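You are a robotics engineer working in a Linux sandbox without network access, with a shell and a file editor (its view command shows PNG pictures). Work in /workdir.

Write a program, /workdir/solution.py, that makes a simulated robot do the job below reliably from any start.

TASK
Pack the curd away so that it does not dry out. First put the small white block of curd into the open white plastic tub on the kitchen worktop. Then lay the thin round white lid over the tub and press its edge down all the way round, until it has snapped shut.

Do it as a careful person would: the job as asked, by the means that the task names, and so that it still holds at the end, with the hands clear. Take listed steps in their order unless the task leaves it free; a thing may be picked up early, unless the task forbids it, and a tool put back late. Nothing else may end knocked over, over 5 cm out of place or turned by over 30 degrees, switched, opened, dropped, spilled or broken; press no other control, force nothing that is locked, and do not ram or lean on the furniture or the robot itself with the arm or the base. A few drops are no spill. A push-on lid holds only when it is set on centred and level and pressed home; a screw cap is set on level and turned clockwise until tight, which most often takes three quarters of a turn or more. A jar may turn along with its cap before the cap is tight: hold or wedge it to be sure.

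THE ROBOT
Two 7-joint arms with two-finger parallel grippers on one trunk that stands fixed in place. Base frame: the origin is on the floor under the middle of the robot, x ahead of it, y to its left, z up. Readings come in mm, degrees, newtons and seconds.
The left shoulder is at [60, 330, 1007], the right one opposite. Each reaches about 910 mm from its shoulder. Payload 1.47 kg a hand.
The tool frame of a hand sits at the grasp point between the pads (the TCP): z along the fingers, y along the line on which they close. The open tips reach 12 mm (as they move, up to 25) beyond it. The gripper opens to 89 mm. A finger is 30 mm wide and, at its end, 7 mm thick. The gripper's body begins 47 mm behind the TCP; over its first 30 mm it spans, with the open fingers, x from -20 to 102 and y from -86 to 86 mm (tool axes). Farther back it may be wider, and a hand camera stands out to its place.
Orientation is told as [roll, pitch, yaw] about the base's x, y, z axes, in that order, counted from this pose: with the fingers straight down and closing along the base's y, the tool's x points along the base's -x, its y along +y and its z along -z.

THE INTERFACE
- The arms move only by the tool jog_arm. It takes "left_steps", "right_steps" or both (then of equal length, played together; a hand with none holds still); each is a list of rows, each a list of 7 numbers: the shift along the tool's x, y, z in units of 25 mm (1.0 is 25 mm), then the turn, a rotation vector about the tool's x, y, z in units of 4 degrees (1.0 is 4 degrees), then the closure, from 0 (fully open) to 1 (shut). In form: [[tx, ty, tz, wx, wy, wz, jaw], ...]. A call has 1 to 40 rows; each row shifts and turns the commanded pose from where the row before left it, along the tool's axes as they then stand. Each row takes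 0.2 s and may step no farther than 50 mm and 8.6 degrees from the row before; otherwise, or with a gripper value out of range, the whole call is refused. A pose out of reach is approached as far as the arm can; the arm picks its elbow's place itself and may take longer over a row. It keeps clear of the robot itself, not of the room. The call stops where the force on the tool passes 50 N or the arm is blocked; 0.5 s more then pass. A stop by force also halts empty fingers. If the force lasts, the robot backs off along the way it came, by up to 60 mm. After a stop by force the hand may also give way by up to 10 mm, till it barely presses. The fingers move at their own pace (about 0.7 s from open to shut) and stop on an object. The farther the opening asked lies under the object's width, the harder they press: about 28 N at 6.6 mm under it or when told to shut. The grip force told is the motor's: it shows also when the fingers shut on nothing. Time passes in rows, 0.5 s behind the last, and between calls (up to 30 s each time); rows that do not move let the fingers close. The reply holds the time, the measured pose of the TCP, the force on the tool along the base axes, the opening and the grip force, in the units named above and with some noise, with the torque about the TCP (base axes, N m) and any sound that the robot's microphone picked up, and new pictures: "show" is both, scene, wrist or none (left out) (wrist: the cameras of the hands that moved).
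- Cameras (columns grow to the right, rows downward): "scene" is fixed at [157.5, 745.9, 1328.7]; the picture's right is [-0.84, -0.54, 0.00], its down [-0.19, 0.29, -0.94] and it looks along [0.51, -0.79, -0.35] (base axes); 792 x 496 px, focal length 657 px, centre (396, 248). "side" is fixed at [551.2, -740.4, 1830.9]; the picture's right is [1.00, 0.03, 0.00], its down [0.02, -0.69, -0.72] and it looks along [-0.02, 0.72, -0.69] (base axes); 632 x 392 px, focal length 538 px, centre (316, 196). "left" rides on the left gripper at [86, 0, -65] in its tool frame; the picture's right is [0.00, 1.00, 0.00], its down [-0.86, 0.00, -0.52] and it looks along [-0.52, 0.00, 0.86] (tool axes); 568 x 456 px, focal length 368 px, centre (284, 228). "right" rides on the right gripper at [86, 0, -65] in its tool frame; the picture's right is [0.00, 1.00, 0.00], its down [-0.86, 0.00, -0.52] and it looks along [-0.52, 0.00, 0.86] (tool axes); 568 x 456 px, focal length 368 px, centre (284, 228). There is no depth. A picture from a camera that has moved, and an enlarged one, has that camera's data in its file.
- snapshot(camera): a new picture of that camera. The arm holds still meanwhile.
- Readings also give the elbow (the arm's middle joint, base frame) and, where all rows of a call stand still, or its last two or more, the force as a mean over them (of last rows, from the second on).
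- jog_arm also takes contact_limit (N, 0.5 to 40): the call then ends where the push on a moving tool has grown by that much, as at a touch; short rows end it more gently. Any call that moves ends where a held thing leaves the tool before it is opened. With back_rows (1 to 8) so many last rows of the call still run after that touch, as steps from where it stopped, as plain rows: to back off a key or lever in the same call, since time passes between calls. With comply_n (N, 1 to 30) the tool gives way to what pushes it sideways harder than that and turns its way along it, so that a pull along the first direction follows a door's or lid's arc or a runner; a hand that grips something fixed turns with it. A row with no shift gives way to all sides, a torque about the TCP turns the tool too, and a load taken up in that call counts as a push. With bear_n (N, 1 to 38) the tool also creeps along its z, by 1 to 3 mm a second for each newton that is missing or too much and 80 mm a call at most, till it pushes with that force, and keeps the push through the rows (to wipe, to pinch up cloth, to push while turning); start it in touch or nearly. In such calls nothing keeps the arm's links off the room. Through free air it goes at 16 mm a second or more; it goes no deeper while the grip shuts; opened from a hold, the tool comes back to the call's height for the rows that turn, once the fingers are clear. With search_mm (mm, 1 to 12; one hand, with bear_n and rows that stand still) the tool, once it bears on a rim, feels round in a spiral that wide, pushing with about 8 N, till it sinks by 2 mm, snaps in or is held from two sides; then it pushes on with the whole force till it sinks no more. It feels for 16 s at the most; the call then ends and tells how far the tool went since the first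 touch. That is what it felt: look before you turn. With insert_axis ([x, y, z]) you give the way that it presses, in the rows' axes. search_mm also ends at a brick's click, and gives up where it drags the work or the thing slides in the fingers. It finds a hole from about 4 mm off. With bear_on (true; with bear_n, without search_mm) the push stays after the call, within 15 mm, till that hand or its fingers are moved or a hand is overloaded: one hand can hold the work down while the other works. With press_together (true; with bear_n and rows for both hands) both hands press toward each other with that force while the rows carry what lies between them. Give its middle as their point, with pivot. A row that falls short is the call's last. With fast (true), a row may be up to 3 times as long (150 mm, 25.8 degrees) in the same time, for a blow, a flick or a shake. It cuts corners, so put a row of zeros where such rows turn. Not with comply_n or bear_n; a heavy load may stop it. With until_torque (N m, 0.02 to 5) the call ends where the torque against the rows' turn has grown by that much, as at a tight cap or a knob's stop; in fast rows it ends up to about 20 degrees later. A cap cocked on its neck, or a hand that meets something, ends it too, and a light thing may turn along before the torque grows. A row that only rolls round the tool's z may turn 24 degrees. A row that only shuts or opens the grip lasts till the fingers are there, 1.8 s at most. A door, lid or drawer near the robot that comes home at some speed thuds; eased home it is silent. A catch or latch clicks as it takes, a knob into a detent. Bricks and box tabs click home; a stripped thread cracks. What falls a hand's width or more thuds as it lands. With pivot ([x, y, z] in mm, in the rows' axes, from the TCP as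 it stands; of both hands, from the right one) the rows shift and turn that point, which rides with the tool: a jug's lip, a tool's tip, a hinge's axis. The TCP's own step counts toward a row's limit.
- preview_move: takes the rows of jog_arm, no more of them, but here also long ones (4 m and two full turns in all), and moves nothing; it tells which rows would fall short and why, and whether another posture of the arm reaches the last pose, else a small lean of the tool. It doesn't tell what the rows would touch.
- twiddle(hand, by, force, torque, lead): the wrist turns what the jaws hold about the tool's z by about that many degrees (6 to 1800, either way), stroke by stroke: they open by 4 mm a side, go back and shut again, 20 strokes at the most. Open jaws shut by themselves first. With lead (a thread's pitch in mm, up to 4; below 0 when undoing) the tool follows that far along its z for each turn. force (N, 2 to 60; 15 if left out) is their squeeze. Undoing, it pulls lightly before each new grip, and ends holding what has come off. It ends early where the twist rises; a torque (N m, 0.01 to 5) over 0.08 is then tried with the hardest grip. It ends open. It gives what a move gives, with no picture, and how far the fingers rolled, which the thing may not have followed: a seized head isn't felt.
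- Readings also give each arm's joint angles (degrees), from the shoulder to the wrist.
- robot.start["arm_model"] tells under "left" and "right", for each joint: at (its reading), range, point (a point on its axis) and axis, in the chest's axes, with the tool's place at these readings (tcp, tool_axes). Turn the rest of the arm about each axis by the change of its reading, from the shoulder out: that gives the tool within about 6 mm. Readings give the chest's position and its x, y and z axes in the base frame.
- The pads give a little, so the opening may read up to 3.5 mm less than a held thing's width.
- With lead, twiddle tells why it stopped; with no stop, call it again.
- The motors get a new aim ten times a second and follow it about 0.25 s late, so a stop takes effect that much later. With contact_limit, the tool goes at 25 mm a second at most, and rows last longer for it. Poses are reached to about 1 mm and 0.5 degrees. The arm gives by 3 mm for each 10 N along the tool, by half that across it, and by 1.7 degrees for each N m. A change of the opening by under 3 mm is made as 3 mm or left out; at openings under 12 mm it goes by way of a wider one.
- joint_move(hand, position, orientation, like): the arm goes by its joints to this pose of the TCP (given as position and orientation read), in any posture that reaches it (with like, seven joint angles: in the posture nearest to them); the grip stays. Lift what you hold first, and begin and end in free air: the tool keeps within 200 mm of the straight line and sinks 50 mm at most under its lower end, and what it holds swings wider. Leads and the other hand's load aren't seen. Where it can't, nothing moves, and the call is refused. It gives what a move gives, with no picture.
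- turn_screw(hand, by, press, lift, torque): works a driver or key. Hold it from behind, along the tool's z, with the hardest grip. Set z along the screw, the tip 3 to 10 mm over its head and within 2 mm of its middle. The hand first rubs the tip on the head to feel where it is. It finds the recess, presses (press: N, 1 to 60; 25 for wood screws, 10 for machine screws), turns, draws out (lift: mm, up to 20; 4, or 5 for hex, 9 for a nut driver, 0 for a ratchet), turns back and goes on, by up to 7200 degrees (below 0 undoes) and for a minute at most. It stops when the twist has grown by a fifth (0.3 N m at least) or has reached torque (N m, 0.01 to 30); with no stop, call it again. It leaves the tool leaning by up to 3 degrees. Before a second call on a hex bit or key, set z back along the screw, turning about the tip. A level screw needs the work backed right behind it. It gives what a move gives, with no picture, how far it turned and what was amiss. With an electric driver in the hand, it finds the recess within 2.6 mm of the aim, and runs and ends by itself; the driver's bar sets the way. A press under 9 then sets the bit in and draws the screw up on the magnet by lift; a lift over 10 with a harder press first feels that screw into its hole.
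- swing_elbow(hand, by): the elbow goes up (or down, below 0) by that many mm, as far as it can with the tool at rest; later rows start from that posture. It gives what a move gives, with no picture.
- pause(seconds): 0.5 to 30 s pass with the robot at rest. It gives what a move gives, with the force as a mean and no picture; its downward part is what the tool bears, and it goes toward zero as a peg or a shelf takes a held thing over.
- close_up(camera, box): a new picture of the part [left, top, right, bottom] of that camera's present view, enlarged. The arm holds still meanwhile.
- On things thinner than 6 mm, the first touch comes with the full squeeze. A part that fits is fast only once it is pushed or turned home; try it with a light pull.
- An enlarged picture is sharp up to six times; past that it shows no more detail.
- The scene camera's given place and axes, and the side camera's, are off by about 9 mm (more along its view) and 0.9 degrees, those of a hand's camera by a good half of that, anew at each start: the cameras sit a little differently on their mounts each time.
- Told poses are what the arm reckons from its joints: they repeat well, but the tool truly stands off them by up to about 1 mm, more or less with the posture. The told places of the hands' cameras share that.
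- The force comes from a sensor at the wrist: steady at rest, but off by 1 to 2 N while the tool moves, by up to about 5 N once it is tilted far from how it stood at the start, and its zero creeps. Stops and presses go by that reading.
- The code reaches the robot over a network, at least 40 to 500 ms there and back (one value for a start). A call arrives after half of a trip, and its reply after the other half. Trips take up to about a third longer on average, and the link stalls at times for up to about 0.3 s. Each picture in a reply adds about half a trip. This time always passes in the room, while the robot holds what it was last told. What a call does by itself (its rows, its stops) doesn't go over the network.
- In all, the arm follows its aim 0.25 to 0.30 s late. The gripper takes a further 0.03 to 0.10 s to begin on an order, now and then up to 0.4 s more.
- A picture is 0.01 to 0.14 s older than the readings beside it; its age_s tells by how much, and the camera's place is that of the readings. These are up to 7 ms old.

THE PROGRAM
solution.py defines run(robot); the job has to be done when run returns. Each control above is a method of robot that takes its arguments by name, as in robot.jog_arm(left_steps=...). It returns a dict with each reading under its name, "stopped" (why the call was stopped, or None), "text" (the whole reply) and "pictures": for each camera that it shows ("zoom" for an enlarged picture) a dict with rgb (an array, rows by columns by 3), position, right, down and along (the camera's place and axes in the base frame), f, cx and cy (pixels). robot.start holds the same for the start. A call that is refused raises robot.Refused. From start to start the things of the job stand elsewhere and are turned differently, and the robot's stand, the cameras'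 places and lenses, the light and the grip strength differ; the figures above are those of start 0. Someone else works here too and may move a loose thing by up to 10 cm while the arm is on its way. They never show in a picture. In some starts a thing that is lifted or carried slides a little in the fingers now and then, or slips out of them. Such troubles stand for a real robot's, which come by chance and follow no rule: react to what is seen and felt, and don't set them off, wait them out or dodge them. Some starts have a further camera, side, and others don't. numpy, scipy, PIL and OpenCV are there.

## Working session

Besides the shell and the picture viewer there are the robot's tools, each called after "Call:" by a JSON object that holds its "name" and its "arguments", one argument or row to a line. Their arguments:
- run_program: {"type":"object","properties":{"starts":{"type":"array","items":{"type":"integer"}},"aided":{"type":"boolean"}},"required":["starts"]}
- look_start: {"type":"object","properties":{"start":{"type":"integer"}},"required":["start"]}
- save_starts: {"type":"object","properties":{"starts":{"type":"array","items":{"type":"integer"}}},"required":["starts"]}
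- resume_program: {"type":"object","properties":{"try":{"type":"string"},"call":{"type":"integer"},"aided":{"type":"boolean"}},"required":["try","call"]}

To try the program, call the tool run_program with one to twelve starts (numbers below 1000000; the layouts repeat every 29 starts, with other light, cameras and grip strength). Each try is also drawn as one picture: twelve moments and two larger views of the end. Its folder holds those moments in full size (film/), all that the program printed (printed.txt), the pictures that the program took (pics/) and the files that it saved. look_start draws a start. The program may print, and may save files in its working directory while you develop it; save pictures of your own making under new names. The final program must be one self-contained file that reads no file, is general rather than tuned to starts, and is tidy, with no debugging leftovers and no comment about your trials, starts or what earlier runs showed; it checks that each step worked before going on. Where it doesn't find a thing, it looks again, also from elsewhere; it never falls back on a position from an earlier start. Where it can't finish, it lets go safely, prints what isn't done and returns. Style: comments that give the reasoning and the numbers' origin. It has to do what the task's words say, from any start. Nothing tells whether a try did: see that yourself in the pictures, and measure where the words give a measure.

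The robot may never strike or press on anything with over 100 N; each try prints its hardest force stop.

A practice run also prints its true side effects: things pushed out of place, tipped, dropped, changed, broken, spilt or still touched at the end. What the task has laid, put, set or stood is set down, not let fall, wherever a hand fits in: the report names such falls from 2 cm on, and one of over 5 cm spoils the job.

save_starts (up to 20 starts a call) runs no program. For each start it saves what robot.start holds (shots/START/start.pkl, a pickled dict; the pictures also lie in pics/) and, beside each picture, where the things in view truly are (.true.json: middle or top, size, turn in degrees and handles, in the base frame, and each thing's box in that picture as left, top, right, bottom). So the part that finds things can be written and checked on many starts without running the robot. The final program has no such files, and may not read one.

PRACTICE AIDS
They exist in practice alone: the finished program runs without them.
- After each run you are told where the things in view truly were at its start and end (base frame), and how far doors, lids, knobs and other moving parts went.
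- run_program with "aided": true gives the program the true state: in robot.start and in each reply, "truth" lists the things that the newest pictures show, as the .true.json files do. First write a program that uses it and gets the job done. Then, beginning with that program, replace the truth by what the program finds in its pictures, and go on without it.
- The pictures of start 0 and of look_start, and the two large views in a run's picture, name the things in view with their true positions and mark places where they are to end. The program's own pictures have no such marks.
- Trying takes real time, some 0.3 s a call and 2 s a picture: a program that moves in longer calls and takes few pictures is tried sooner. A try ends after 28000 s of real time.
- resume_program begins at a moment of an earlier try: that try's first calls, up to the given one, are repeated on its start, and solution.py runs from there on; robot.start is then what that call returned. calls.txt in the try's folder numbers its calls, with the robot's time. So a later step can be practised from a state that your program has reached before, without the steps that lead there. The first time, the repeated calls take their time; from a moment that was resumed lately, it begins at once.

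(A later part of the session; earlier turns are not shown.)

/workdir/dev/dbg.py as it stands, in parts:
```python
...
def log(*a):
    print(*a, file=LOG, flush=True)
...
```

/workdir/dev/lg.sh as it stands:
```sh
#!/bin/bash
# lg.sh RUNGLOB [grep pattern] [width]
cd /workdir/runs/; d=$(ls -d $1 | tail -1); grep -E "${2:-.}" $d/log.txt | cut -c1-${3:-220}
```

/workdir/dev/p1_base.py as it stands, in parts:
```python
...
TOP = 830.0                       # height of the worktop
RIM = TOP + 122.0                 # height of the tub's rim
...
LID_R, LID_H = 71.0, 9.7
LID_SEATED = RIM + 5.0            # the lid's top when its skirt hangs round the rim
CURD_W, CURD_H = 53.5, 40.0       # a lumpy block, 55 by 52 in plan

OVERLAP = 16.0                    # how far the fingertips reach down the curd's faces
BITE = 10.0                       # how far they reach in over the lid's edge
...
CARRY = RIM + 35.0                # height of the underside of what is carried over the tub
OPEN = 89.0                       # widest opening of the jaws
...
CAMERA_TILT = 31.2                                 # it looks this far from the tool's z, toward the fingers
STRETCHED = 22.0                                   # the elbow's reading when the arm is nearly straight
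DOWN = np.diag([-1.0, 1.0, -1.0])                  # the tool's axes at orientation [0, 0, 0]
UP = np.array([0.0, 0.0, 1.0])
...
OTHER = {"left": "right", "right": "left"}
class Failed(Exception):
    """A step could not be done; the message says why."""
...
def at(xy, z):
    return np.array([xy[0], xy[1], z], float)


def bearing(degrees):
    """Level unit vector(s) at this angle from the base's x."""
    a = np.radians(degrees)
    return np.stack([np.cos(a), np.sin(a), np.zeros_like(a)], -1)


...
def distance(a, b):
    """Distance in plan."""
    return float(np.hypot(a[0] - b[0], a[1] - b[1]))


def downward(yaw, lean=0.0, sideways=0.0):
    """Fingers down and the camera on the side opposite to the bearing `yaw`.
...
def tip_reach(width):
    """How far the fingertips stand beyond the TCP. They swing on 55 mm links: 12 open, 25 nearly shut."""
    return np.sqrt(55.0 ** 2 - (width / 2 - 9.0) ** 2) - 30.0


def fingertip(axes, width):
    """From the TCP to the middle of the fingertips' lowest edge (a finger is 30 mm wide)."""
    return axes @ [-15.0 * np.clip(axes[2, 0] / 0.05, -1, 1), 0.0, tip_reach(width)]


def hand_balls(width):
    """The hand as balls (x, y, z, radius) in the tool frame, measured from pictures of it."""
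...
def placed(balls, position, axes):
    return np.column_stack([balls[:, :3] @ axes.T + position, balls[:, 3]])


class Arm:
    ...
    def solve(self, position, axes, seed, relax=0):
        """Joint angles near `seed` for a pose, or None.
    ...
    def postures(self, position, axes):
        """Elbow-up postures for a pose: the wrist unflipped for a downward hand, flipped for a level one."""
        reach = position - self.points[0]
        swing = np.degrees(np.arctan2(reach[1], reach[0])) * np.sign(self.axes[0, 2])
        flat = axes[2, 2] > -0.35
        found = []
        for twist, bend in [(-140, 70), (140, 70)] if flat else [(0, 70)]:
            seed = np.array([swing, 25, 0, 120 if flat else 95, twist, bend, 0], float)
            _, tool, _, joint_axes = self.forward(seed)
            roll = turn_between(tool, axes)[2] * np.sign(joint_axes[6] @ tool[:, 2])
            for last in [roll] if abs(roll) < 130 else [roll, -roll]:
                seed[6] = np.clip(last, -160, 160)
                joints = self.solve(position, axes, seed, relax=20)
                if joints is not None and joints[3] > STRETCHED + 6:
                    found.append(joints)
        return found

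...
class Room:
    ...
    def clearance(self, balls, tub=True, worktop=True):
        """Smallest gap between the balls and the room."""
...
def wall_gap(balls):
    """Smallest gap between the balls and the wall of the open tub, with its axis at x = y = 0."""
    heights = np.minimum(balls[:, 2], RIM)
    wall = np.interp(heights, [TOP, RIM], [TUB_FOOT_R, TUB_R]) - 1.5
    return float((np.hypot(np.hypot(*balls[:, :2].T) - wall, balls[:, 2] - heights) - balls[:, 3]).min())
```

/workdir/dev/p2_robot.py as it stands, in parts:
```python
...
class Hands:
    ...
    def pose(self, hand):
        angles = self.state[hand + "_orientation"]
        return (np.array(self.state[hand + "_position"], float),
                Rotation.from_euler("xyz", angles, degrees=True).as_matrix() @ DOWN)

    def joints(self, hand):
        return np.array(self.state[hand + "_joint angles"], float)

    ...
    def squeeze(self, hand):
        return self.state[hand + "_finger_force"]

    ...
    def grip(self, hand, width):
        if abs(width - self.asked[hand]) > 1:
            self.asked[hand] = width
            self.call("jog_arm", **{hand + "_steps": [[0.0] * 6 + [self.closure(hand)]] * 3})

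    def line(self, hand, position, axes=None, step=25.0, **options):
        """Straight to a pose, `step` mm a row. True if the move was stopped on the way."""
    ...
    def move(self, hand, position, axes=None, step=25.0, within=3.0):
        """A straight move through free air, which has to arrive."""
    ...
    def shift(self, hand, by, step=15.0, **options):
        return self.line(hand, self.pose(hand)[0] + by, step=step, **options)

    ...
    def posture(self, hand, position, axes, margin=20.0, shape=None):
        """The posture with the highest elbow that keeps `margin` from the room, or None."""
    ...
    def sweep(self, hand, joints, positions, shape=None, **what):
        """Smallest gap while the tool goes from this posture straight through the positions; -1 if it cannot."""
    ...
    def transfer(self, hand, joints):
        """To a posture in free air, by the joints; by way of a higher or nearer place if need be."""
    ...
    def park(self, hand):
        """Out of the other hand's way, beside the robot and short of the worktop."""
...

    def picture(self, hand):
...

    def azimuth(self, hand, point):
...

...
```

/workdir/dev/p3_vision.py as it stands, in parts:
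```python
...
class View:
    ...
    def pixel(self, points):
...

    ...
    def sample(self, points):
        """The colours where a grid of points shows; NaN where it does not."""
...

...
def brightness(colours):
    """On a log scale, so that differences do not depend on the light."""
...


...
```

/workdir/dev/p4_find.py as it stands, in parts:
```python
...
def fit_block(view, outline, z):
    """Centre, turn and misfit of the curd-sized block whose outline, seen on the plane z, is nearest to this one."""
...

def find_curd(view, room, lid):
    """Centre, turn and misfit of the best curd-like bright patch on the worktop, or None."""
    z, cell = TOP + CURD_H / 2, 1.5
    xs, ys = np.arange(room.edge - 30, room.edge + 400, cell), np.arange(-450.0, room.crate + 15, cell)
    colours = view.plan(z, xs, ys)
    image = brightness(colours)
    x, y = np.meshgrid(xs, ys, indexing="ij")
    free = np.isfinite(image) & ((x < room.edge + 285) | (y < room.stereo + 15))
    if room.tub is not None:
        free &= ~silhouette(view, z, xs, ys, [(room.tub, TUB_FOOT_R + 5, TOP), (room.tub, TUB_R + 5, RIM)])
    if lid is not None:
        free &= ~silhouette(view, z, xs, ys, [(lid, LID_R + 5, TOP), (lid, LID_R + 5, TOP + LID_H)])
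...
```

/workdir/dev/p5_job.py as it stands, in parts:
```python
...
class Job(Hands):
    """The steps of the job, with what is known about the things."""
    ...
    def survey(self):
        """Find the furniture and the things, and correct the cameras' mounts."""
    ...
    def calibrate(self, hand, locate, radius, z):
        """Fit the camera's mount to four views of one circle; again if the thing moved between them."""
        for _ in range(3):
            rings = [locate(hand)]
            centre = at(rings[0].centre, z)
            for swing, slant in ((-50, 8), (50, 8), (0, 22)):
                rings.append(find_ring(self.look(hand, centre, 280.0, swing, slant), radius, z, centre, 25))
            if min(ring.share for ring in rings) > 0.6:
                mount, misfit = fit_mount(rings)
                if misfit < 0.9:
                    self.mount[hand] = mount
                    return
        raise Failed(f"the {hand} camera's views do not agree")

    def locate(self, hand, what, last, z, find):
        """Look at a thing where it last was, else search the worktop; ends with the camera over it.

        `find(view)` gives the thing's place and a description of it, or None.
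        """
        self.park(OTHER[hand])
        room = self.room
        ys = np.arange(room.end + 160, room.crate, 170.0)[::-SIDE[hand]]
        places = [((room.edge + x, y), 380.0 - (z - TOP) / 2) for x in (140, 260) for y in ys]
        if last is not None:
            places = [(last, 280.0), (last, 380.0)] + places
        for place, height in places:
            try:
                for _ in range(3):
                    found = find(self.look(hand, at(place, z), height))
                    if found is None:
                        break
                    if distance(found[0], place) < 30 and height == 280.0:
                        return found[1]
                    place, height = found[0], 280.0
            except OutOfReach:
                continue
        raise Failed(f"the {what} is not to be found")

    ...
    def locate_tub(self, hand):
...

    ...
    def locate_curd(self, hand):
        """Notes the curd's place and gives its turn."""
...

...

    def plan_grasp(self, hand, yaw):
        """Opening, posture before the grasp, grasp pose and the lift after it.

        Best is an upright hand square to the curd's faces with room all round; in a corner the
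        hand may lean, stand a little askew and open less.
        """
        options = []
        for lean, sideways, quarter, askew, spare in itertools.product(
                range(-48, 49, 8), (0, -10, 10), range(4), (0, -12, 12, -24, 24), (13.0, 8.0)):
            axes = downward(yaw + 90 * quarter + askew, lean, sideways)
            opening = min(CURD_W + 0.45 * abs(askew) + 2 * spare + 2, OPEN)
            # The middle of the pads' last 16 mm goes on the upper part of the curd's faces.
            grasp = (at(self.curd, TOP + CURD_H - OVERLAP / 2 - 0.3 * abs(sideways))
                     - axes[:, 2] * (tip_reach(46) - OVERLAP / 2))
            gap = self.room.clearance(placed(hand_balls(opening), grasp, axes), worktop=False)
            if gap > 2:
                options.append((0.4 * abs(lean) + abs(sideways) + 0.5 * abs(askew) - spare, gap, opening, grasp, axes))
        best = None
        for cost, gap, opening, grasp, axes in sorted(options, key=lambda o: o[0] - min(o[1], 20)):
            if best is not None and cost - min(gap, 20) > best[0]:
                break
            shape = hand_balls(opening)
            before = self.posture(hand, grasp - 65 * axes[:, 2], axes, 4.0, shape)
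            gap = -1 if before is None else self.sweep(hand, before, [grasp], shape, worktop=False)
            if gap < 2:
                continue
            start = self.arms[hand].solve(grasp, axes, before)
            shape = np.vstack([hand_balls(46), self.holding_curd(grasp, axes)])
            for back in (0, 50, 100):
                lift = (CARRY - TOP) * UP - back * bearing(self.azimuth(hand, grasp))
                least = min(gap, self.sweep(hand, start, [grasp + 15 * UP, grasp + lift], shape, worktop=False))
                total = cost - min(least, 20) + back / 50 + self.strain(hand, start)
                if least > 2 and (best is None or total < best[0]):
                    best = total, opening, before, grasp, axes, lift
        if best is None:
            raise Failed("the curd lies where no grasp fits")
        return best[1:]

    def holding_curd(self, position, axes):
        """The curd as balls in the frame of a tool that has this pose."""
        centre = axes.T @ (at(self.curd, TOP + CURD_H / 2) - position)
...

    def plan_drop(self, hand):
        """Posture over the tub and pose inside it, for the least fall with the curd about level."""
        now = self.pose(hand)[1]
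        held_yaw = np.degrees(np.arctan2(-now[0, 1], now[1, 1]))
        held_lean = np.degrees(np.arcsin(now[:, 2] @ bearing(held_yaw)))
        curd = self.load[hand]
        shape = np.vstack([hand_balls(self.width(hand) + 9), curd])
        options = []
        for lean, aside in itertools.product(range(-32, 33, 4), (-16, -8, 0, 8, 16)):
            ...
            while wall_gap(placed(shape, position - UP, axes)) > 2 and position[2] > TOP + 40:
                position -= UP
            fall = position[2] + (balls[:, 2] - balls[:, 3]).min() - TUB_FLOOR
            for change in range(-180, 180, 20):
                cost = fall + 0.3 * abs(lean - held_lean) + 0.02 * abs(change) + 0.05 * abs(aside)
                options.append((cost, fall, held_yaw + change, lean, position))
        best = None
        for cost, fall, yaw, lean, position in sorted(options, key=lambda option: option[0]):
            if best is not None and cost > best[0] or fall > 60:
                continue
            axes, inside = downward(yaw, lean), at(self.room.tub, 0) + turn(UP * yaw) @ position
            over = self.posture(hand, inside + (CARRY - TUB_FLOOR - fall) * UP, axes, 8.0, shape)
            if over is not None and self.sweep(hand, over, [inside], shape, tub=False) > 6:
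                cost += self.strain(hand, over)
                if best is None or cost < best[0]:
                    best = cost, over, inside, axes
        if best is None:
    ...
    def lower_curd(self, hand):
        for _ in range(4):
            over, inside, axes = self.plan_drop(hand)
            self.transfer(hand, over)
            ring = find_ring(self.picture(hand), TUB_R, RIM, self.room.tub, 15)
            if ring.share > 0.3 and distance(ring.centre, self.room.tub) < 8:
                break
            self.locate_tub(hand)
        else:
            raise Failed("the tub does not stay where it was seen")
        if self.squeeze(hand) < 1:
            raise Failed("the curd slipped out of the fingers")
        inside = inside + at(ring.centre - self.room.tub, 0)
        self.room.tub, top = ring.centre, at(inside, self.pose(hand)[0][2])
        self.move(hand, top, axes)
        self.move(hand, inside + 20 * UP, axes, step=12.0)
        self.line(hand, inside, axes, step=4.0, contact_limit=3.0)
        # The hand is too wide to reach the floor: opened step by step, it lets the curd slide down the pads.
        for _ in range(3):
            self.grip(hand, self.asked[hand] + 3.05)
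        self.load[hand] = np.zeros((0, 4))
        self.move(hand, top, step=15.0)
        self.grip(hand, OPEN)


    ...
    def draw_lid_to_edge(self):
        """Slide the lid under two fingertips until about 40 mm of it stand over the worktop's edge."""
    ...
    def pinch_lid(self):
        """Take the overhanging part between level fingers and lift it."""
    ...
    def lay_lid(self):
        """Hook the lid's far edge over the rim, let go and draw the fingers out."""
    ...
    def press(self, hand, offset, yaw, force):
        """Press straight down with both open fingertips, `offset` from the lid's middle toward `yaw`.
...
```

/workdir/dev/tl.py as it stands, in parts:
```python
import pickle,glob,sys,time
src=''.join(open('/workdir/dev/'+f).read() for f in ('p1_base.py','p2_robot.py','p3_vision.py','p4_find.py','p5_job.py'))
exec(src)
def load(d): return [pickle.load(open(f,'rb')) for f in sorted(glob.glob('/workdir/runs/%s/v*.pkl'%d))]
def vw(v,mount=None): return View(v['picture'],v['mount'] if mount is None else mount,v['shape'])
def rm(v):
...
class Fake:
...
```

Call:
{"name": "run_program", "arguments": {
  "starts": [6],
  "aided": true
}}

```text
start 6: the program crashed; ended at 67 s after 47 calls; force stops 0; side effects: none; picture: runs/017_start6/film.png
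truly, at the start (base frame, mm): curd block middle [701.0, 295.0, 850.0], turned 91.0 degrees; cream tub middle [686.0, 129.0, 891.0], turned 82.0 degrees; stereo tuning knob middle [777.0, 278.0, 1020.0], turned to 0.0 degrees (shut 0.0, open 270.0); cream tub cap middle [630.0, -100.0, 835.0], turned 180.0 degrees; stereo volume knob middle [778.0, 373.0, 1020.0], turned to 0.0 degrees (shut 0.0, open 240.0)
truly, at the end (base frame, mm): curd block middle [699.0, 166.0, 860.0], turned -61.0 degrees; cheese tub top [690.0, 139.0, 834.0], turned 82.0 degrees; cream tub middle [690.0, 139.0, 891.0], turned 82.0 degrees; stereo tuning knob middle [777.0, 278.0, 1020.0], turned to 0.0 degrees (shut 0.0, open 270.0); far cassette flap middle [781.0, 308.0, 911.0], turned to -0.0 degrees (shut 0.0, open 38.0); middle kitchen drawer middle [708.0, 210.0, 725.0], slid to 0.0 (shut 0.0, open 343.0); stereo volume knob middle [778.0, 373.0, 1020.0], turned to 0.0 degrees (shut 0.0, open 240.0); cream tub cap middle [630.0, -100.0, 835.0], turned 180.0 degrees; near cassette flap middle [781.0, 438.0, 911.0], turned to -0.0 degrees (shut 0.0, open 38.0); stereo middle [919.0, 373.0, 998.0], turned -90.0 degrees; stereo power knob middle [777.0, 468.0, 1020.0], turned to 0.0 degrees (shut 0.0, open 70.0); far kitchen drawer middle [707.0, -210.0, 725.0], slid to 0.0 (shut 0.0, open 343.0); glue bottle middle [880.0, 423.0, 1215.0], turned 180.0 degrees
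truly, parts that move: stereo tuning knob turns from 0 (shut) to 270 (open) degrees: 0 at the start, 0 to 0 on the way, 0 at the end; stereo volume knob turns from 0 (shut) to 240 (open) degrees: 0 at the start, 0 to 0 on the way, 0 at the end; far kitchen drawer slides from 0 (shut) to 343 (open) mm: 0 at the start, 0 to 0 on the way, 0 at the end; far cassette flap turns from 0 (shut) to 38 (open) degrees: -0 at the start, -0 to -0 on the way, -0 at the end; stereo power knob turns from 0 (shut) to 70 (open) degrees: 0 at the start, 0 to 0 on the way, 0 at the end; near cassette flap turns from 0 (shut) to 38 (open) degrees: -0 at the start, -0 to -0 on the way, -0 at the end; middle kitchen drawer slides from 0 (shut) to 343 (open) mm: 0 at the start, 0 to 0 on the way, 0 at the end; near kitchen drawer slides from 0 (shut) to 343 (open) mm: 0 at the start, 0 to 0 on the way, 0 at the end
room 524.25 472.0 199.0 mounts [ 1.   5.5  2.1 -0.3  0.  -0. ] [-1.6  2.7 -4.  -0.1 -0.1  0. ]
Traceback (most recent call last):
  File "solution.py", line 1088, in run
    b.take_curd('left'); b.lower_curd('left')
                         ~~~~~~~~~~~~^^^^^^^^
  File "solution.py", line 890, in lower_curd
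    self.move(hand, inside + 20 * UP, axes, step=12.0)
    ~~~~~~~~~^^^^^^^^^^^^^^^^^^^^^^^^^^^^^^^^^^^^^^^^^
  File "solution.py", line 327, in move
    raise Failed(f"the {hand} hand did not get where it was sent")
<run_path>.Failed: the left hand did not get where it was sent
```

```bash
cd /workdir/dev; ./lg.sh '0*_start6' . 250 | grep -v '^     q' | sed -n '54,140p' | sed 's/<module>>//; s/| ock[^|]*//; s/,891.0 t0 y[-0-9.]*//; s/ y[-0-9.]*$//; s/\.0\b//g' | cut -c1-190
```

```text
(no output)
```

```bash
cd /workdir/dev; cat > lg.sh <<'E'
#!/bin/bash
# lg.sh RUNGLOB from to [drop: ock|tub|cap regex]
cd /workdir/runs/; d=$(ls -d $1 | tail -1)
grep -v '^     q' $d/log.txt | awk -v a=$2 -v b=$3 '{if($1+0>0)n=$1+0; if(n>=a&&n<=b)print}' | sed -E "s/<module>>//; s/run>//; s/\| (${4:-xxx}) [^|]*//g; s/,891.0 t0 y[-0-9.]*//; s/ y[-0-9.]+( |$)/ /g; s/\.0\b//g; s/move>line/mv/" | cut -c1-200
E
./lg.sh 017_start6 26 47 cap
```

```text
26 locate>look>picture l t39 p 665.6,301.7,1029.8 o -0.1,31.1,177 F -0.3,0.9,3.5 w 88.8 ff 0  | ock 701,295,850 t0 | tub 686,129 
27 take_curd>grip l t41 p 665.3,301.4,1029.8 o -0.2,31.1,176.9 F -0.7,0.7,3.6 w 82.1 ff 0  | ock 701,295,850 t0 | tub 686,129 
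28 take_curd>transfer l t42 p 644.4,294.6,923.3 o 0,39.8,-179.9 F -0.8,1,4.1 w 82.1 ff 0.1  | ock 701,295,850 t0 | tub 686,129 
29 take_curd>picture l t42 p 644.4,294.6,923.3 o 0,39.8,-179.9 F -0.8,1,4.1 w 82.1 ff 0.1  | ock 701,295,850 t0 | tub 686,129 
30 take_curd>mv l t44 p 664.2,294.8,901 o -0.1,40.3,179.6 F -0.8,1.2,4.2 w 82.1 ff 0.1  | ock 701,295,850 t0 | tub 686,129 
31 take_curd>line l t46 p 686.3,295,873.5 o 0.1,39.8,-179.8 F -0.9,0.9,4.2 w 82.1 ff 0  | ock 701,295,850 t0 | tub 686,129 
32 take_curd>grip l t47 p 686.3,295,873.5 o 0.1,39.8,-179.8 F -0.7,0.9,4.2 w 66.7 ff 0  | ock 701,295,850 t0 | tub 686,129 
33 take_curd>grip l t48 p 686.3,295,873.5 o 0.1,39.8,-179.8 F -0.9,0.9,4.3 w 64 ff 0.1  | ock 701,295,850 t0 | tub 686,129 
34 take_curd>grip l t50 p 686.3,295,873.5 o 0.1,39.8,-179.8 F -0.8,0.7,4.4 w 60.8 ff 0  | ock 701,295,850 t0 | tub 686,129 
35 take_curd>grip l t51 p 686.3,295,873.5 o 0.1,39.8,-179.8 F -0.8,0.9,4.1 w 58.1 ff 0  | ock 701,295,850 t0 | tub 686,129 
36 take_curd>grip l t52 p 686.3,294.9,873.6 o 0.1,39.8,-179.8 F -0.7,0.6,4.4 w 54.8 ff 0.6  | ock 701,295,850 t0 | tub 686,129 
37 take_curd>grip l t53 p 686.2,295,873.7 o 0.1,39.8,-179.8 F -1,0.9,4.6 w 52.4 ff 0.5  | ock 701,295,850 t0 | tub 686,129 
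38 take_curd>grip l t54 p 686.3,295.1,873.8 o 0.1,39.9,-179.8 F -0.4,0.9,6.7 w 49.1 ff 2.1  | ock 702,295,850 t0 | tub 686,129 
39 take_curd>grip l t56 p 686.1,295.1,873.7 o 0.1,40,-179.8 F -1.1,1.2,6.8 w 46.7 ff 3.6  | ock 702,296,850 t0 | tub 686,129 
40 take_curd>grip l t57 p 686,295.2,873.7 o 0,40.2,-179.9 F -0.9,1.2,7.2 w 44.8 ff 6.2  | ock 702,296,850 t0 | tub 686,129 
41 take_curd>mv l t58 p 686.4,294.3,887.6 o 0.1,40,-179.8 F -0.8,1.4,2.8 w 44.3 ff 5.7  | ock 703,295,864 t0 | tub 686,129 
42 take_curd>mv l t61 p 687.9,294.3,1030.7 o 0.1,40.1,-179.7 F -0.6,1.2,3.1 w 44.3 ff 4.2  | ock 697,295,997 t46 | tub 686,129 
43 lower_curd>transfer l t63 p 654.1,128.1,1069.5 o -0.2,15.9,-179.8 F -0.3,0.5,0.9 w 44.3 ff 4.2  | ock 648,129,1031 t69 | tub 686,129 
44 lower_curd>transfer l t64 p 692.9,128.4,1037.2 o -0.2,15.9,-179.7 F -0.2,0.5,0.7 w 44.3 ff 4.2  | ock 687,129,998 t69 | tub 686,129 
45 lower_curd>picture l t64 p 692.9,128.4,1037.2 o -0.2,15.9,-179.7 F -0.2,0.5,0.7 w 44.3 ff 4.2  | ock 687,129,997 t69 | tub 686,129 
46 lower_curd>mv l t65 p 693.7,128.8,1036.4 o 0.3,16.1,-179.6 F -0.3,0.6,0.9 w 44.3 ff 4.2  | ock 688,129,998 t68 | tub 686,129 
47 lower_curd>mv l t67 p 693.3,129.1,959.3 o 0.2,16,-179.6 F -0.5,0.8,1.3 w 42.4 ff 0.1 STOP | ock 699,166,860 t87 | tub 690,139 
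   >> ['stopped in row 7 (left hand): the held thing left the tool; the commanded pose is now the measured one']
```

```bash
cd /workdir/dev; cat > t16.py <<'E'
exec(open('/workdir/dev/tl.py').read())
j=Job(Fake(6)); print(j.arms['left'].low,j.arms['left'].high)
c=np.array([0,0,tip_reach(46)-6]); 
shape=np.vstack([hand_balls(52),[[*(c+[a,b,0]),20] for a in(-8,8) for b in(-8,8)]])
for side in (0,10,20,25,30,35):
    row=[]
    for lean in (-32,-24,-16,-8,0,8,16):
        axes=downward(0,lean,side); best=(999,)
        for ax,ay in itertools.product(range(-24,25,4),range(-28,29,4)):
            p=at([ax,ay]-(axes@c)[:2],RIM+40)
            while wall_gap(placed(shape,p-2*UP,axes))>2 and p[2]>TOP+40: p-=2*UP
            best=min(best,(int(p[2]+(axes@c)[2]-854),ax,ay))
        row.append(best)
    print(side,row)
E
python3 t16.py
```

```text
[-175. -116. -175.   -3. -175.  -95. -175.] [175. 118. 175. 181. 175. 178. 175.]
0 [(53, -24, 0), (48, -24, 0), (45, -24, 0), (44, -24, 0), (42, -4, 0), (44, -8, 0), (45, 12, 0)]
10 [(59, -20, 20), (56, -16, 20), (51, -16, 20), (49, -8, 20), (49, -4, 20), (49, 8, 20), (51, 12, 20)]
20 [(76, -24, 16), (71, -16, 24), (68, -16, 24), (66, -4, 28), (63, 0, 28), (66, 4, 28), (68, 4, 28)]
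25 [(82, -16, 28), (79, -24, 20), (77, -24, 20), (74, -8, 28), (74, -16, 24), (74, -8, 24), (77, -4, 24)]
30 [(91, -24, 12), (88, -24, 12), (83, -4, 24), (83, -20, 24), (83, -20, 20), (83, -12, 20), (83, 4, 24)]
35 [(98, -24, 4), (95, -24, 16), (92, -24, 16), (90, -8, 24), (89, -16, 28), (90, -12, 28), (92, -16, 24)]
```

```bash
cd /workdir/dev; python3 - <<'E'
s=open('p1_base.py').read()
s=s.replace("OVERLAP = 16.0                    # how far the fingertips reach down the curd's faces","OVERLAP = 24.0                    # the fingertips reach this far down the curd, just past its bulge")
s=s.replace('''        reach = position - self.points[0]
''','''        reach = position - self.points[0]
        if np.linalg.norm(position - WRIST * axes[:, 2] - self.points[1]) > 800:    # far out of reach
            return []
''')
s=s.replace("STRETCHED = 22.0","WRIST = 270.0                                      # from the TCP back to the wrist\nSTRETCHED = 22.0")
open('p1_base.py','w').write(s)
s=open('p5_job.py').read()
a=s.index("    def plan_grasp"); b=s.index("    def plan_drop")
s=s[:a]+'''    def plan_grasp(self, hand, yaw):
        """Opening, posture before the grasp, grasp pose and the lift after it; None if no grasp fits.

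        Best is an upright hand square to the curd's faces with room all round; in a corner the
        hand may lean, stand a little askew and open less.
        """
        options = []
        for lean, sideways, quarter, askew, spare in itertools.product(
                range(-40, 41, 8), (0, -10, 10), range(4), (0, -12, 12, -24, 24), (14.0, 9.0)):
            axes = downward(yaw + 90 * quarter + askew, lean, sideways)
            opening = min(CURD_W + 0.45 * abs(askew) + 2 * spare, OPEN)
            grasp = at(self.curd, TOP + CURD_H / 2) - axes[:, 2] * (tip_reach(46) + CURD_H / 2 - OVERLAP)
            gap = self.room.clearance(placed(hand_balls(opening), grasp, axes), worktop=False)
            if gap > 3:
                options.append((0.5 * abs(lean) + abs(sideways) + 0.4 * abs(askew) - spare, gap, opening, grasp, axes))
        best = None
        for cost, gap, opening, grasp, axes in sorted(options, key=lambda o: o[0] - min(o[1], 15)):
            if best is not None and cost - min(gap, 15) > best[0]:
                break
            shape = hand_balls(opening)
            before = self.posture(hand, grasp - 70 * axes[:, 2], axes, 4.0, shape)
            gap = -1 if before is None else self.sweep(hand, before, [grasp], shape, worktop=False)
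            if gap < 3:
                continue
            start = self.arms[hand].solve(grasp, axes, before)
            shape = np.vstack([hand_balls(46), self.holding_curd(grasp, axes)])
            for back in (0, 50, 100):
                lift = (CARRY - TOP) * UP - back * bearing(self.azimuth(hand, grasp))
                least = min(gap, self.sweep(hand, start, [grasp + 15 * UP, grasp + lift], shape, worktop=False))
                total = cost - min(least, 15) + back / 50 + self.strain(hand, start)
                if least > 3 and (best is None or total < best[0]):
                    best = total, opening, before, grasp, axes, lift
        return None if best is None else best[1:]

    def holding_curd(self, position, axes):
        """The curd as balls in the frame of a tool that has this pose."""
        centre = axes.T @ (at(self.curd, TOP + CURD_H / 2) - position)
        across = np.cross(axes.T @ UP, [0, 1, 0])
        return np.array([[*(centre + a * across + [0, b, 0]), CURD_H / 2] for a in (-8, 8) for b in (-8, 8)])

    def strain(self, hand, joints):
        """A cost for postures near a joint's end or at full stretch, where the arm would swing its elbow about."""
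        arm = self.arms[hand]
        spare = min((joints - arm.low).min(), (arm.high - joints).min())
        return 0.5 * max(20 - spare, 0) + 0.3 * max(45 - joints[3], 0)

    def rake_curd(self, hand):
        """Push the curd into the open with the shut fingers, which fit where the open ones do not."""
        room, shape = self.room, hand_balls(0.0)
        start = at(self.curd, TOP + CURD_H / 2)

        def space(point):
            gap = min(room.clearance(np.array([[*point, CURD_R]]), worktop=False), point[0] - room.edge - 25)
            return gap if self.lid is None else min(gap, distance(point, self.lid) - LID_R - CURD_R)

        def merit(pull):
            end = start + pull
            far = max(distance(end, self.arms[hand].points[1]) - 650, 0)
            return min(space(end), 70) - 0.3 * far - 0.05 * np.linalg.norm(pull)

        pulls = [length * bearing(a) for a in range(0, 360, 15) for length in (50, 90, 130)]
        pulls = [pull for pull in pulls if merit(pull) > merit(0 * UP) + 5 and
                 min(space(start + part * pull) for part in np.linspace(0, 1, 8)) > min(space(start) - 3, 5)]
        for pull in sorted(pulls, key=merit, reverse=True):
            way = pull / np.linalg.norm(pull)
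            for lean, yaw in itertools.product((0, 12, -12, 24, -24, 36, -36, 48, -48), (0, 180, 90, 270, 30, 210, 150, 330)):
                axes = downward(np.degrees(np.arctan2(way[1], way[0])) + yaw, lean)
                behind = at(start, TOP + 10) - fingertip(axes, 0.0)
                # Back along the push until every part of the hand is 6 mm off the curd.
                balls = placed(shape, behind - start, axes)
                along = balls[:, :3] @ way
                inside = (balls[:, 3] + CURD_R + 6) ** 2 - (balls[:, :3] ** 2).sum(1) + along ** 2
                behind -= way * (along + np.sqrt(np.abs(inside)))[inside > 0].max()
                end = behind + pull + 10 * way
                if min(room.clearance(placed(shape, p, axes), worktop=False) for p in (behind, end)) < 4:
                    continue
                above = self.posture(hand, behind + 45 * UP, axes, 4.0, shape)
                if above is None or self.sweep(hand, above, [behind, end, end + 50 * UP], shape, worktop=False) < 4:
                    continue
                self.grip(hand, 0.0)
                self.transfer(hand, above)
                if not self.line(hand, behind, axes, step=5.0, contact_limit=4.0):
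                    self.line(hand, end, axes, step=5.0, contact_limit=5.0)
                    self.shift(hand, -5 * way)
                    self.curd = (start + pull)[:2]
                self.shift(hand, 50 * UP)
                return
        raise Failed("the curd lies where neither a grasp nor a push fits")

    def squeeze_curd(self, hand):
        """Close to about 4.3 N: the curd weighs 1.3 N and dents from 7 N on."""
        for _ in range(25):
            force = self.squeeze(hand)
            if force > 3.4:
                return
            if self.asked[hand] < 28:
                break
            # The force grows by up to 1 N for each mm. The jaws make no step under 3 mm, so
            # a finer one is made by way of a wider opening.
            width = self.asked[hand] - (4.6 - force)
            if self.asked[hand] - width < 3.2:
                self.grip(hand, self.asked[hand] + 3.5)
            self.grip(hand, width)
        raise Failed("the fingers closed on nothing")

    def take_curd(self, hand):
        for _ in range(5):
            plan = self.plan_grasp(hand, self.locate_curd(hand))
            if plan is not None:
                break
            self.rake_curd(hand)
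        else:
            raise Failed("the curd does not come out into the open")
        opening, before, grasp, axes, lift = plan
        self.grip(hand, opening)
        self.transfer(hand, before)
        seen = find_curd(self.picture(hand), self.room, self.lid)
        if seen is None or distance(seen[0], self.curd) > 10:
            raise Failed("the curd is no longer where it was")
        change = (seen[0] - self.curd) / 2    # the mean of the two views
        self.curd, grasp = self.curd + change, grasp + at(change, 0)
        self.move(hand, grasp - 45 * axes[:, 2], axes)
        if self.line(hand, grasp, axes, step=5.0, contact_limit=4.0):
            raise Failed("the fingers met something beside the curd")
        self.picture(hand)
        self.grip(hand, opening - 14)
        self.squeeze_curd(hand)
        self.load[hand] = self.holding_curd(*self.pose(hand))
        self.move(hand, grasp + 15 * UP, step=5.0)
        self.move(hand, grasp + lift, step=15.0)

'''+s[b:]
s=s.replace("or fall > 60:","or fall > 75:")
s=s.replace('''        for _ in range(3):
            self.grip(hand, self.asked[hand] + 3.05)
''','''        for wider in (2.0, 5.5, 9.0):
            self.grip(hand, width + wider)
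''').replace("        self.room.tub, top = ring.centre,","        width = self.width(hand)\n        self.room.tub, top = ring.centre,")
s=s.replace('''        self.park(OTHER[hand])
        room = self.room
''','''        self.park(OTHER[hand])
        room = self.room
''')
open('p5_job.py','w').write(s)
s=open('p1_base.py').read()
s=s.replace("CURD_W, CURD_H = 53.5, 40.0       # a lumpy block, 55 by 52 in plan","CURD_W, CURD_H = 53.5, 40.0       # a lumpy block, 55 by 52 in plan\nCURD_R = 33.0                     # to its corners")
open('p1_base.py','w').write(s)
s=open('p4_find.py').read()
s=s.replace("room.edge + 400","room.edge + 460")
open('p4_find.py','w').write(s)
E
cat > e11.py <<'E'
def run(robot):
    b = Job(robot)
    b.survey()
    print('room', b.room.edge, b.room.crate, b.room.end + 615, 'mounts', np.round(b.mount['left'], 1), np.round(b.mount['right'], 1))
    b.locate_tub('left')
    b.take_curd('left')
    pd = b.plan_drop
    def higher(h):
        o, i, a = pd(h); return o, i + 30 * UP, a
    b.plan_drop = higher
    b.lower_curd('left')
    b.locate_tub('left')
    b.draw_lid_to_edge(); b.pinch_lid(); b.lay_lid(); b.picture('left'); b.park('right')
    yaw = b.azimuth('left', b.room.tub)
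    print(b.press('left', 0, yaw, 26), b.snapped)
    for a in (-30, 0, 30, 150, 180, 210): print(round(b.press('left', 40, yaw + a, 26), 1), end=' ')
E
./mk.sh p1_base.py p2_robot.py p3_vision.py p4_find.py p5_job.py dbg.py e11.py
```

```text
(no output)
```

Call:
{"name": "run_program", "arguments": {
  "starts": [6],
  "aided": true
}}

```text
start 6: the program crashed; ended at 49 s after 32 calls; force stops 0; side effects: curd is still touched; picture: runs/018_start6/film.png
truly, at the start (base frame, mm): curd block middle [701.0, 295.0, 850.0], turned 91.0 degrees; cream tub middle [686.0, 129.0, 891.0], turned 82.0 degrees; stereo tuning knob middle [777.0, 278.0, 1020.0], turned to 0.0 degrees (shut 0.0, open 270.0); cream tub cap middle [630.0, -100.0, 835.0], turned 180.0 degrees; stereo volume knob middle [778.0, 373.0, 1020.0], turned to 0.0 degrees (shut 0.0, open 240.0)
truly, at the end (base frame, mm): curd block middle [698.0, 345.0, 849.0], turned 94.0 degrees; cream tub middle [686.0, 129.0, 891.0], turned 82.0 degrees; far cassette flap middle [781.0, 308.0, 911.0], turned to -0.0 degrees (shut 0.0, open 38.0); stereo tuning knob middle [777.0, 278.0, 1020.0], turned to 0.0 degrees (shut 0.0, open 270.0); near cassette flap middle [781.0, 438.0, 911.0], turned to -0.0 degrees (shut 0.0, open 38.0); stereo volume knob middle [778.0, 373.0, 1020.0], turned to 0.0 degrees (shut 0.0, open 240.0); middle kitchen drawer middle [708.0, 210.0, 725.0], slid to 0.0 (shut 0.0, open 343.0); stereo power knob middle [777.0, 468.0, 1020.0], turned to 0.0 degrees (shut 0.0, open 70.0); stereo middle [919.0, 373.0, 998.0], turned -90.0 degrees; honey jar middle [610.0, 593.0, 883.0], turned -120.0 degrees; honey jar lid middle [610.0, 593.0, 936.0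], turned -120.0 degrees; near kitchen drawer middle [708.0, 630.0, 725.0], slid to 0.0 (shut 0.0, open 343.0); low crate middle [635.0, 683.0, 915.0], turned -90.0 degrees; glue bottle middle [880.0, 423.0, 1215.0], turned 180.0 degrees; cream tub cap middle [630.0, -100.0, 835.0], turned 180.0 degrees
truly, parts that move: stereo tuning knob turns from 0 (shut) to 270 (open) degrees: 0 at the start, 0 to 0 on the way, 0 at the end; stereo volume knob turns from 0 (shut) to 240 (open) degrees: 0 at the start, 0 to 0 on the way, 0 at the end; far kitchen drawer slides from 0 (shut) to 343 (open) mm: 0 at the start, 0 to 0 on the way, 0 at the end; far cassette flap turns from 0 (shut) to 38 (open) degrees: -0 at the start, -0 to -0 on the way, -0 at the end; stereo power knob turns from 0 (shut) to 70 (open) degrees: 0 at the start, 0 to 0 on the way, 0 at the end; near cassette flap turns from 0 (shut) to 38 (open) degrees: -0 at the start, -0 to -0 on the way, -0 at the end; middle kitchen drawer slides from 0 (shut) to 343 (open) mm: 0 at the start, 0 to 0 on the way, 0 at the end; near kitchen drawer slides from 0 (shut) to 343 (open) mm: 0 at the start, 0 to 0 on the way, 0 at the end
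room 524.25 472.0 199.0 mounts [ 0.8  5.7  1.9 -0.3  0.   0. ] [-1.6  2.7 -4.1 -0.1 -0.1 -0. ]
Traceback (most recent call last):
  File "solution.py", line 1148, in run
    b.take_curd('left')
    ~~~~~~~~~~~^^^^^^^^
  File "solution.py", line 894, in take_curd
    raise Failed("the fingers met something beside the curd")
<run_path>.Failed: the fingers met something beside the curd
```

```bash
cd /workdir/dev; ./lg.sh '0*_start6' 28 50 cap | grep -v picture;  ./lg.sh '0*_start6' 51 140 ock | grep -v picture
```

```text
28 take_curd>transfer l t44 p 654.5,295.3,1069.7 o 0.3,-8.1,0 F 0,0.1,1.3 w 82.1 ff 0.1  | ock 701,295,850 t0 | tub 686,129
29 take_curd>transfer l t46 p 683.2,295.1,937.7 o 0.3,-7.9,0.1 F 0.1,0.1,0.7 w 82.1 ff 0  | ock 701,295,850 t0 | tub 686,129 
31 take_curd>mv l t46 p 688.6,294.7,913.8 o -0.2,-8.1,-0.3 F -0.3,0.3,0.9 w 82.1 ff 0  | ock 698,345,850 t0 | tub 686,129 
32 take_curd>line l t49 p 692.9,294.4,884.5 o -0.2,-8.1,0.2 F -0.5,0,1.6 w 82.1 ff 0.3 STOP | ock 698,345,849 t0 | tub 686,129 
```

```bash
cd /workdir/dev; python3 - <<'E'
s=open('p4_find.py').read()
s=s.replace('''def find_curd(view, room, lid):''','''def trace_outline(view, centre, z):
    """The closed line round `centre` along which the brightness falls most sharply, shaded flanks included."""
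    ways, radii = bearing(np.arange(0, 360, 5.0)), np.arange(18.0, 52.0, 0.5)
    points = at(centre, z) + ways[:, None] * radii[:, None]
    fall = np.nan_to_num(-np.gradient(brightness(view.sample(points)), axis=1))
    gain = np.sqrt(np.maximum(fall - cv2.blur(fall, (17, 1)), 0))    # sharp steps count, slopes do not
    cost = 0.015 * np.abs(radii[:, None] - radii) ** 1.5
    total, links = np.zeros(len(radii)), []
    for row in np.tile(gain, (3, 1)):    # three times round, so that the middle lap closes on itself
        links.append((total - cost).argmax(1))
        total = (total - cost).max(1) + row
    path = [total.argmax()]
    for link in links[:0:-1]:
        path.append(link[path[-1]])
    return points[np.arange(len(ways)), path[::-1][len(ways):2 * len(ways)], :2]


def find_curd(view, room, lid):''')
open('p4_find.py','w').write(s)
E
cat > t17.py <<'E'
exec(open('/workdir/dev/tl.py').read())
from PIL import Image
ims=[]
for d in sys.argv[1:]:
    V=load(d); M={v['hand']:v['mount'] for v in V}
    for v in V:
        if v['hand']!='left' or v['room'][0]==500 or 'curd block' not in v['truth']: continue
        T=v['truth']['curd block']; c=np.array(T['centre']); w=vw(v,M['left'])
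        u=w.pixel(c)
        if c[2]>851 or np.abs(u-w.centre).max()>130: continue
        f=find_curd(w,rm(v),v['lid'])
        if f is None: print(d,v['who'],'none'); continue
        o=trace_outline(w,f[0],850); g=fit_block(w,o,850)
        print(d,v['who'][-18:],f[0]-c[:2],round((f[1]-T['yaw']+45)%90-45),round(f[2],1),'|',g[0]-c[:2],round((g[1]-T['yaw']+45)%90-45),round(g[2],1))
        im=v['picture']['rgb'].copy()
        for p in w.pixel(np.c_[o,np.full(len(o),850)]): cv2.circle(im,(int(p[0]),int(p[1])),1,(255,0,0),-1)
        x,y=u.astype(int); ims.append(cv2.copyMakeBorder(im,120,120,120,120,0)[y:y+240,x:x+240])
while len(ims)%6: ims.append(ims[0]*0)
Image.fromarray(np.vstack([np.hstack(ims[i:i+6]) for i in range(0,len(ims),6)])).save('/tmp/a.png')
E
python3 t17.py 014_start20 016_start5 017_start6 018_start6
```

```text
014_start20 ocate>look>picture [-5.76 -0.52] 4 3.0 | [-1.99  0.09] -2 1.6
014_start20 ocate>look>picture [-5.84  0.92] 10 2.9 | [-2.  -0.5] 1 1.7
014_start20 ocate>look>picture [-4.68 -0.38] 7 2.9 | [-1.39 -0.67] 1 1.6
014_start20 >take_curd>picture [-5.44  1.26] 10 3.5 | [-3.81 -1.84] -2 2.1
016_start5 ocate>look>picture [-1.7  -0.74] -1 1.5 | [-0.87 -1.21] -1 1.5
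016_start5 >take_curd>picture [-19.14   2.34] 7 4.1 | [-20.86  -0.18] -14 3.4
017_start6 ocate>look>picture [-4.91 -0.45] -1 2.5 | [-1.98 -0.92] 2 1.6
017_start6 >take_curd>picture [-4.34  0.22] 2 2.2 | [-2.76 -0.32] 2 1.7
018_start6 ocate>look>picture [-4.69  0.13] -1 2.4 | [-2.15 -1.01] -1 1.6
018_start6 >take_curd>picture [-3.39 -0.08] 2 2.2 | [-3.58 -0.74] 2 2.1
```

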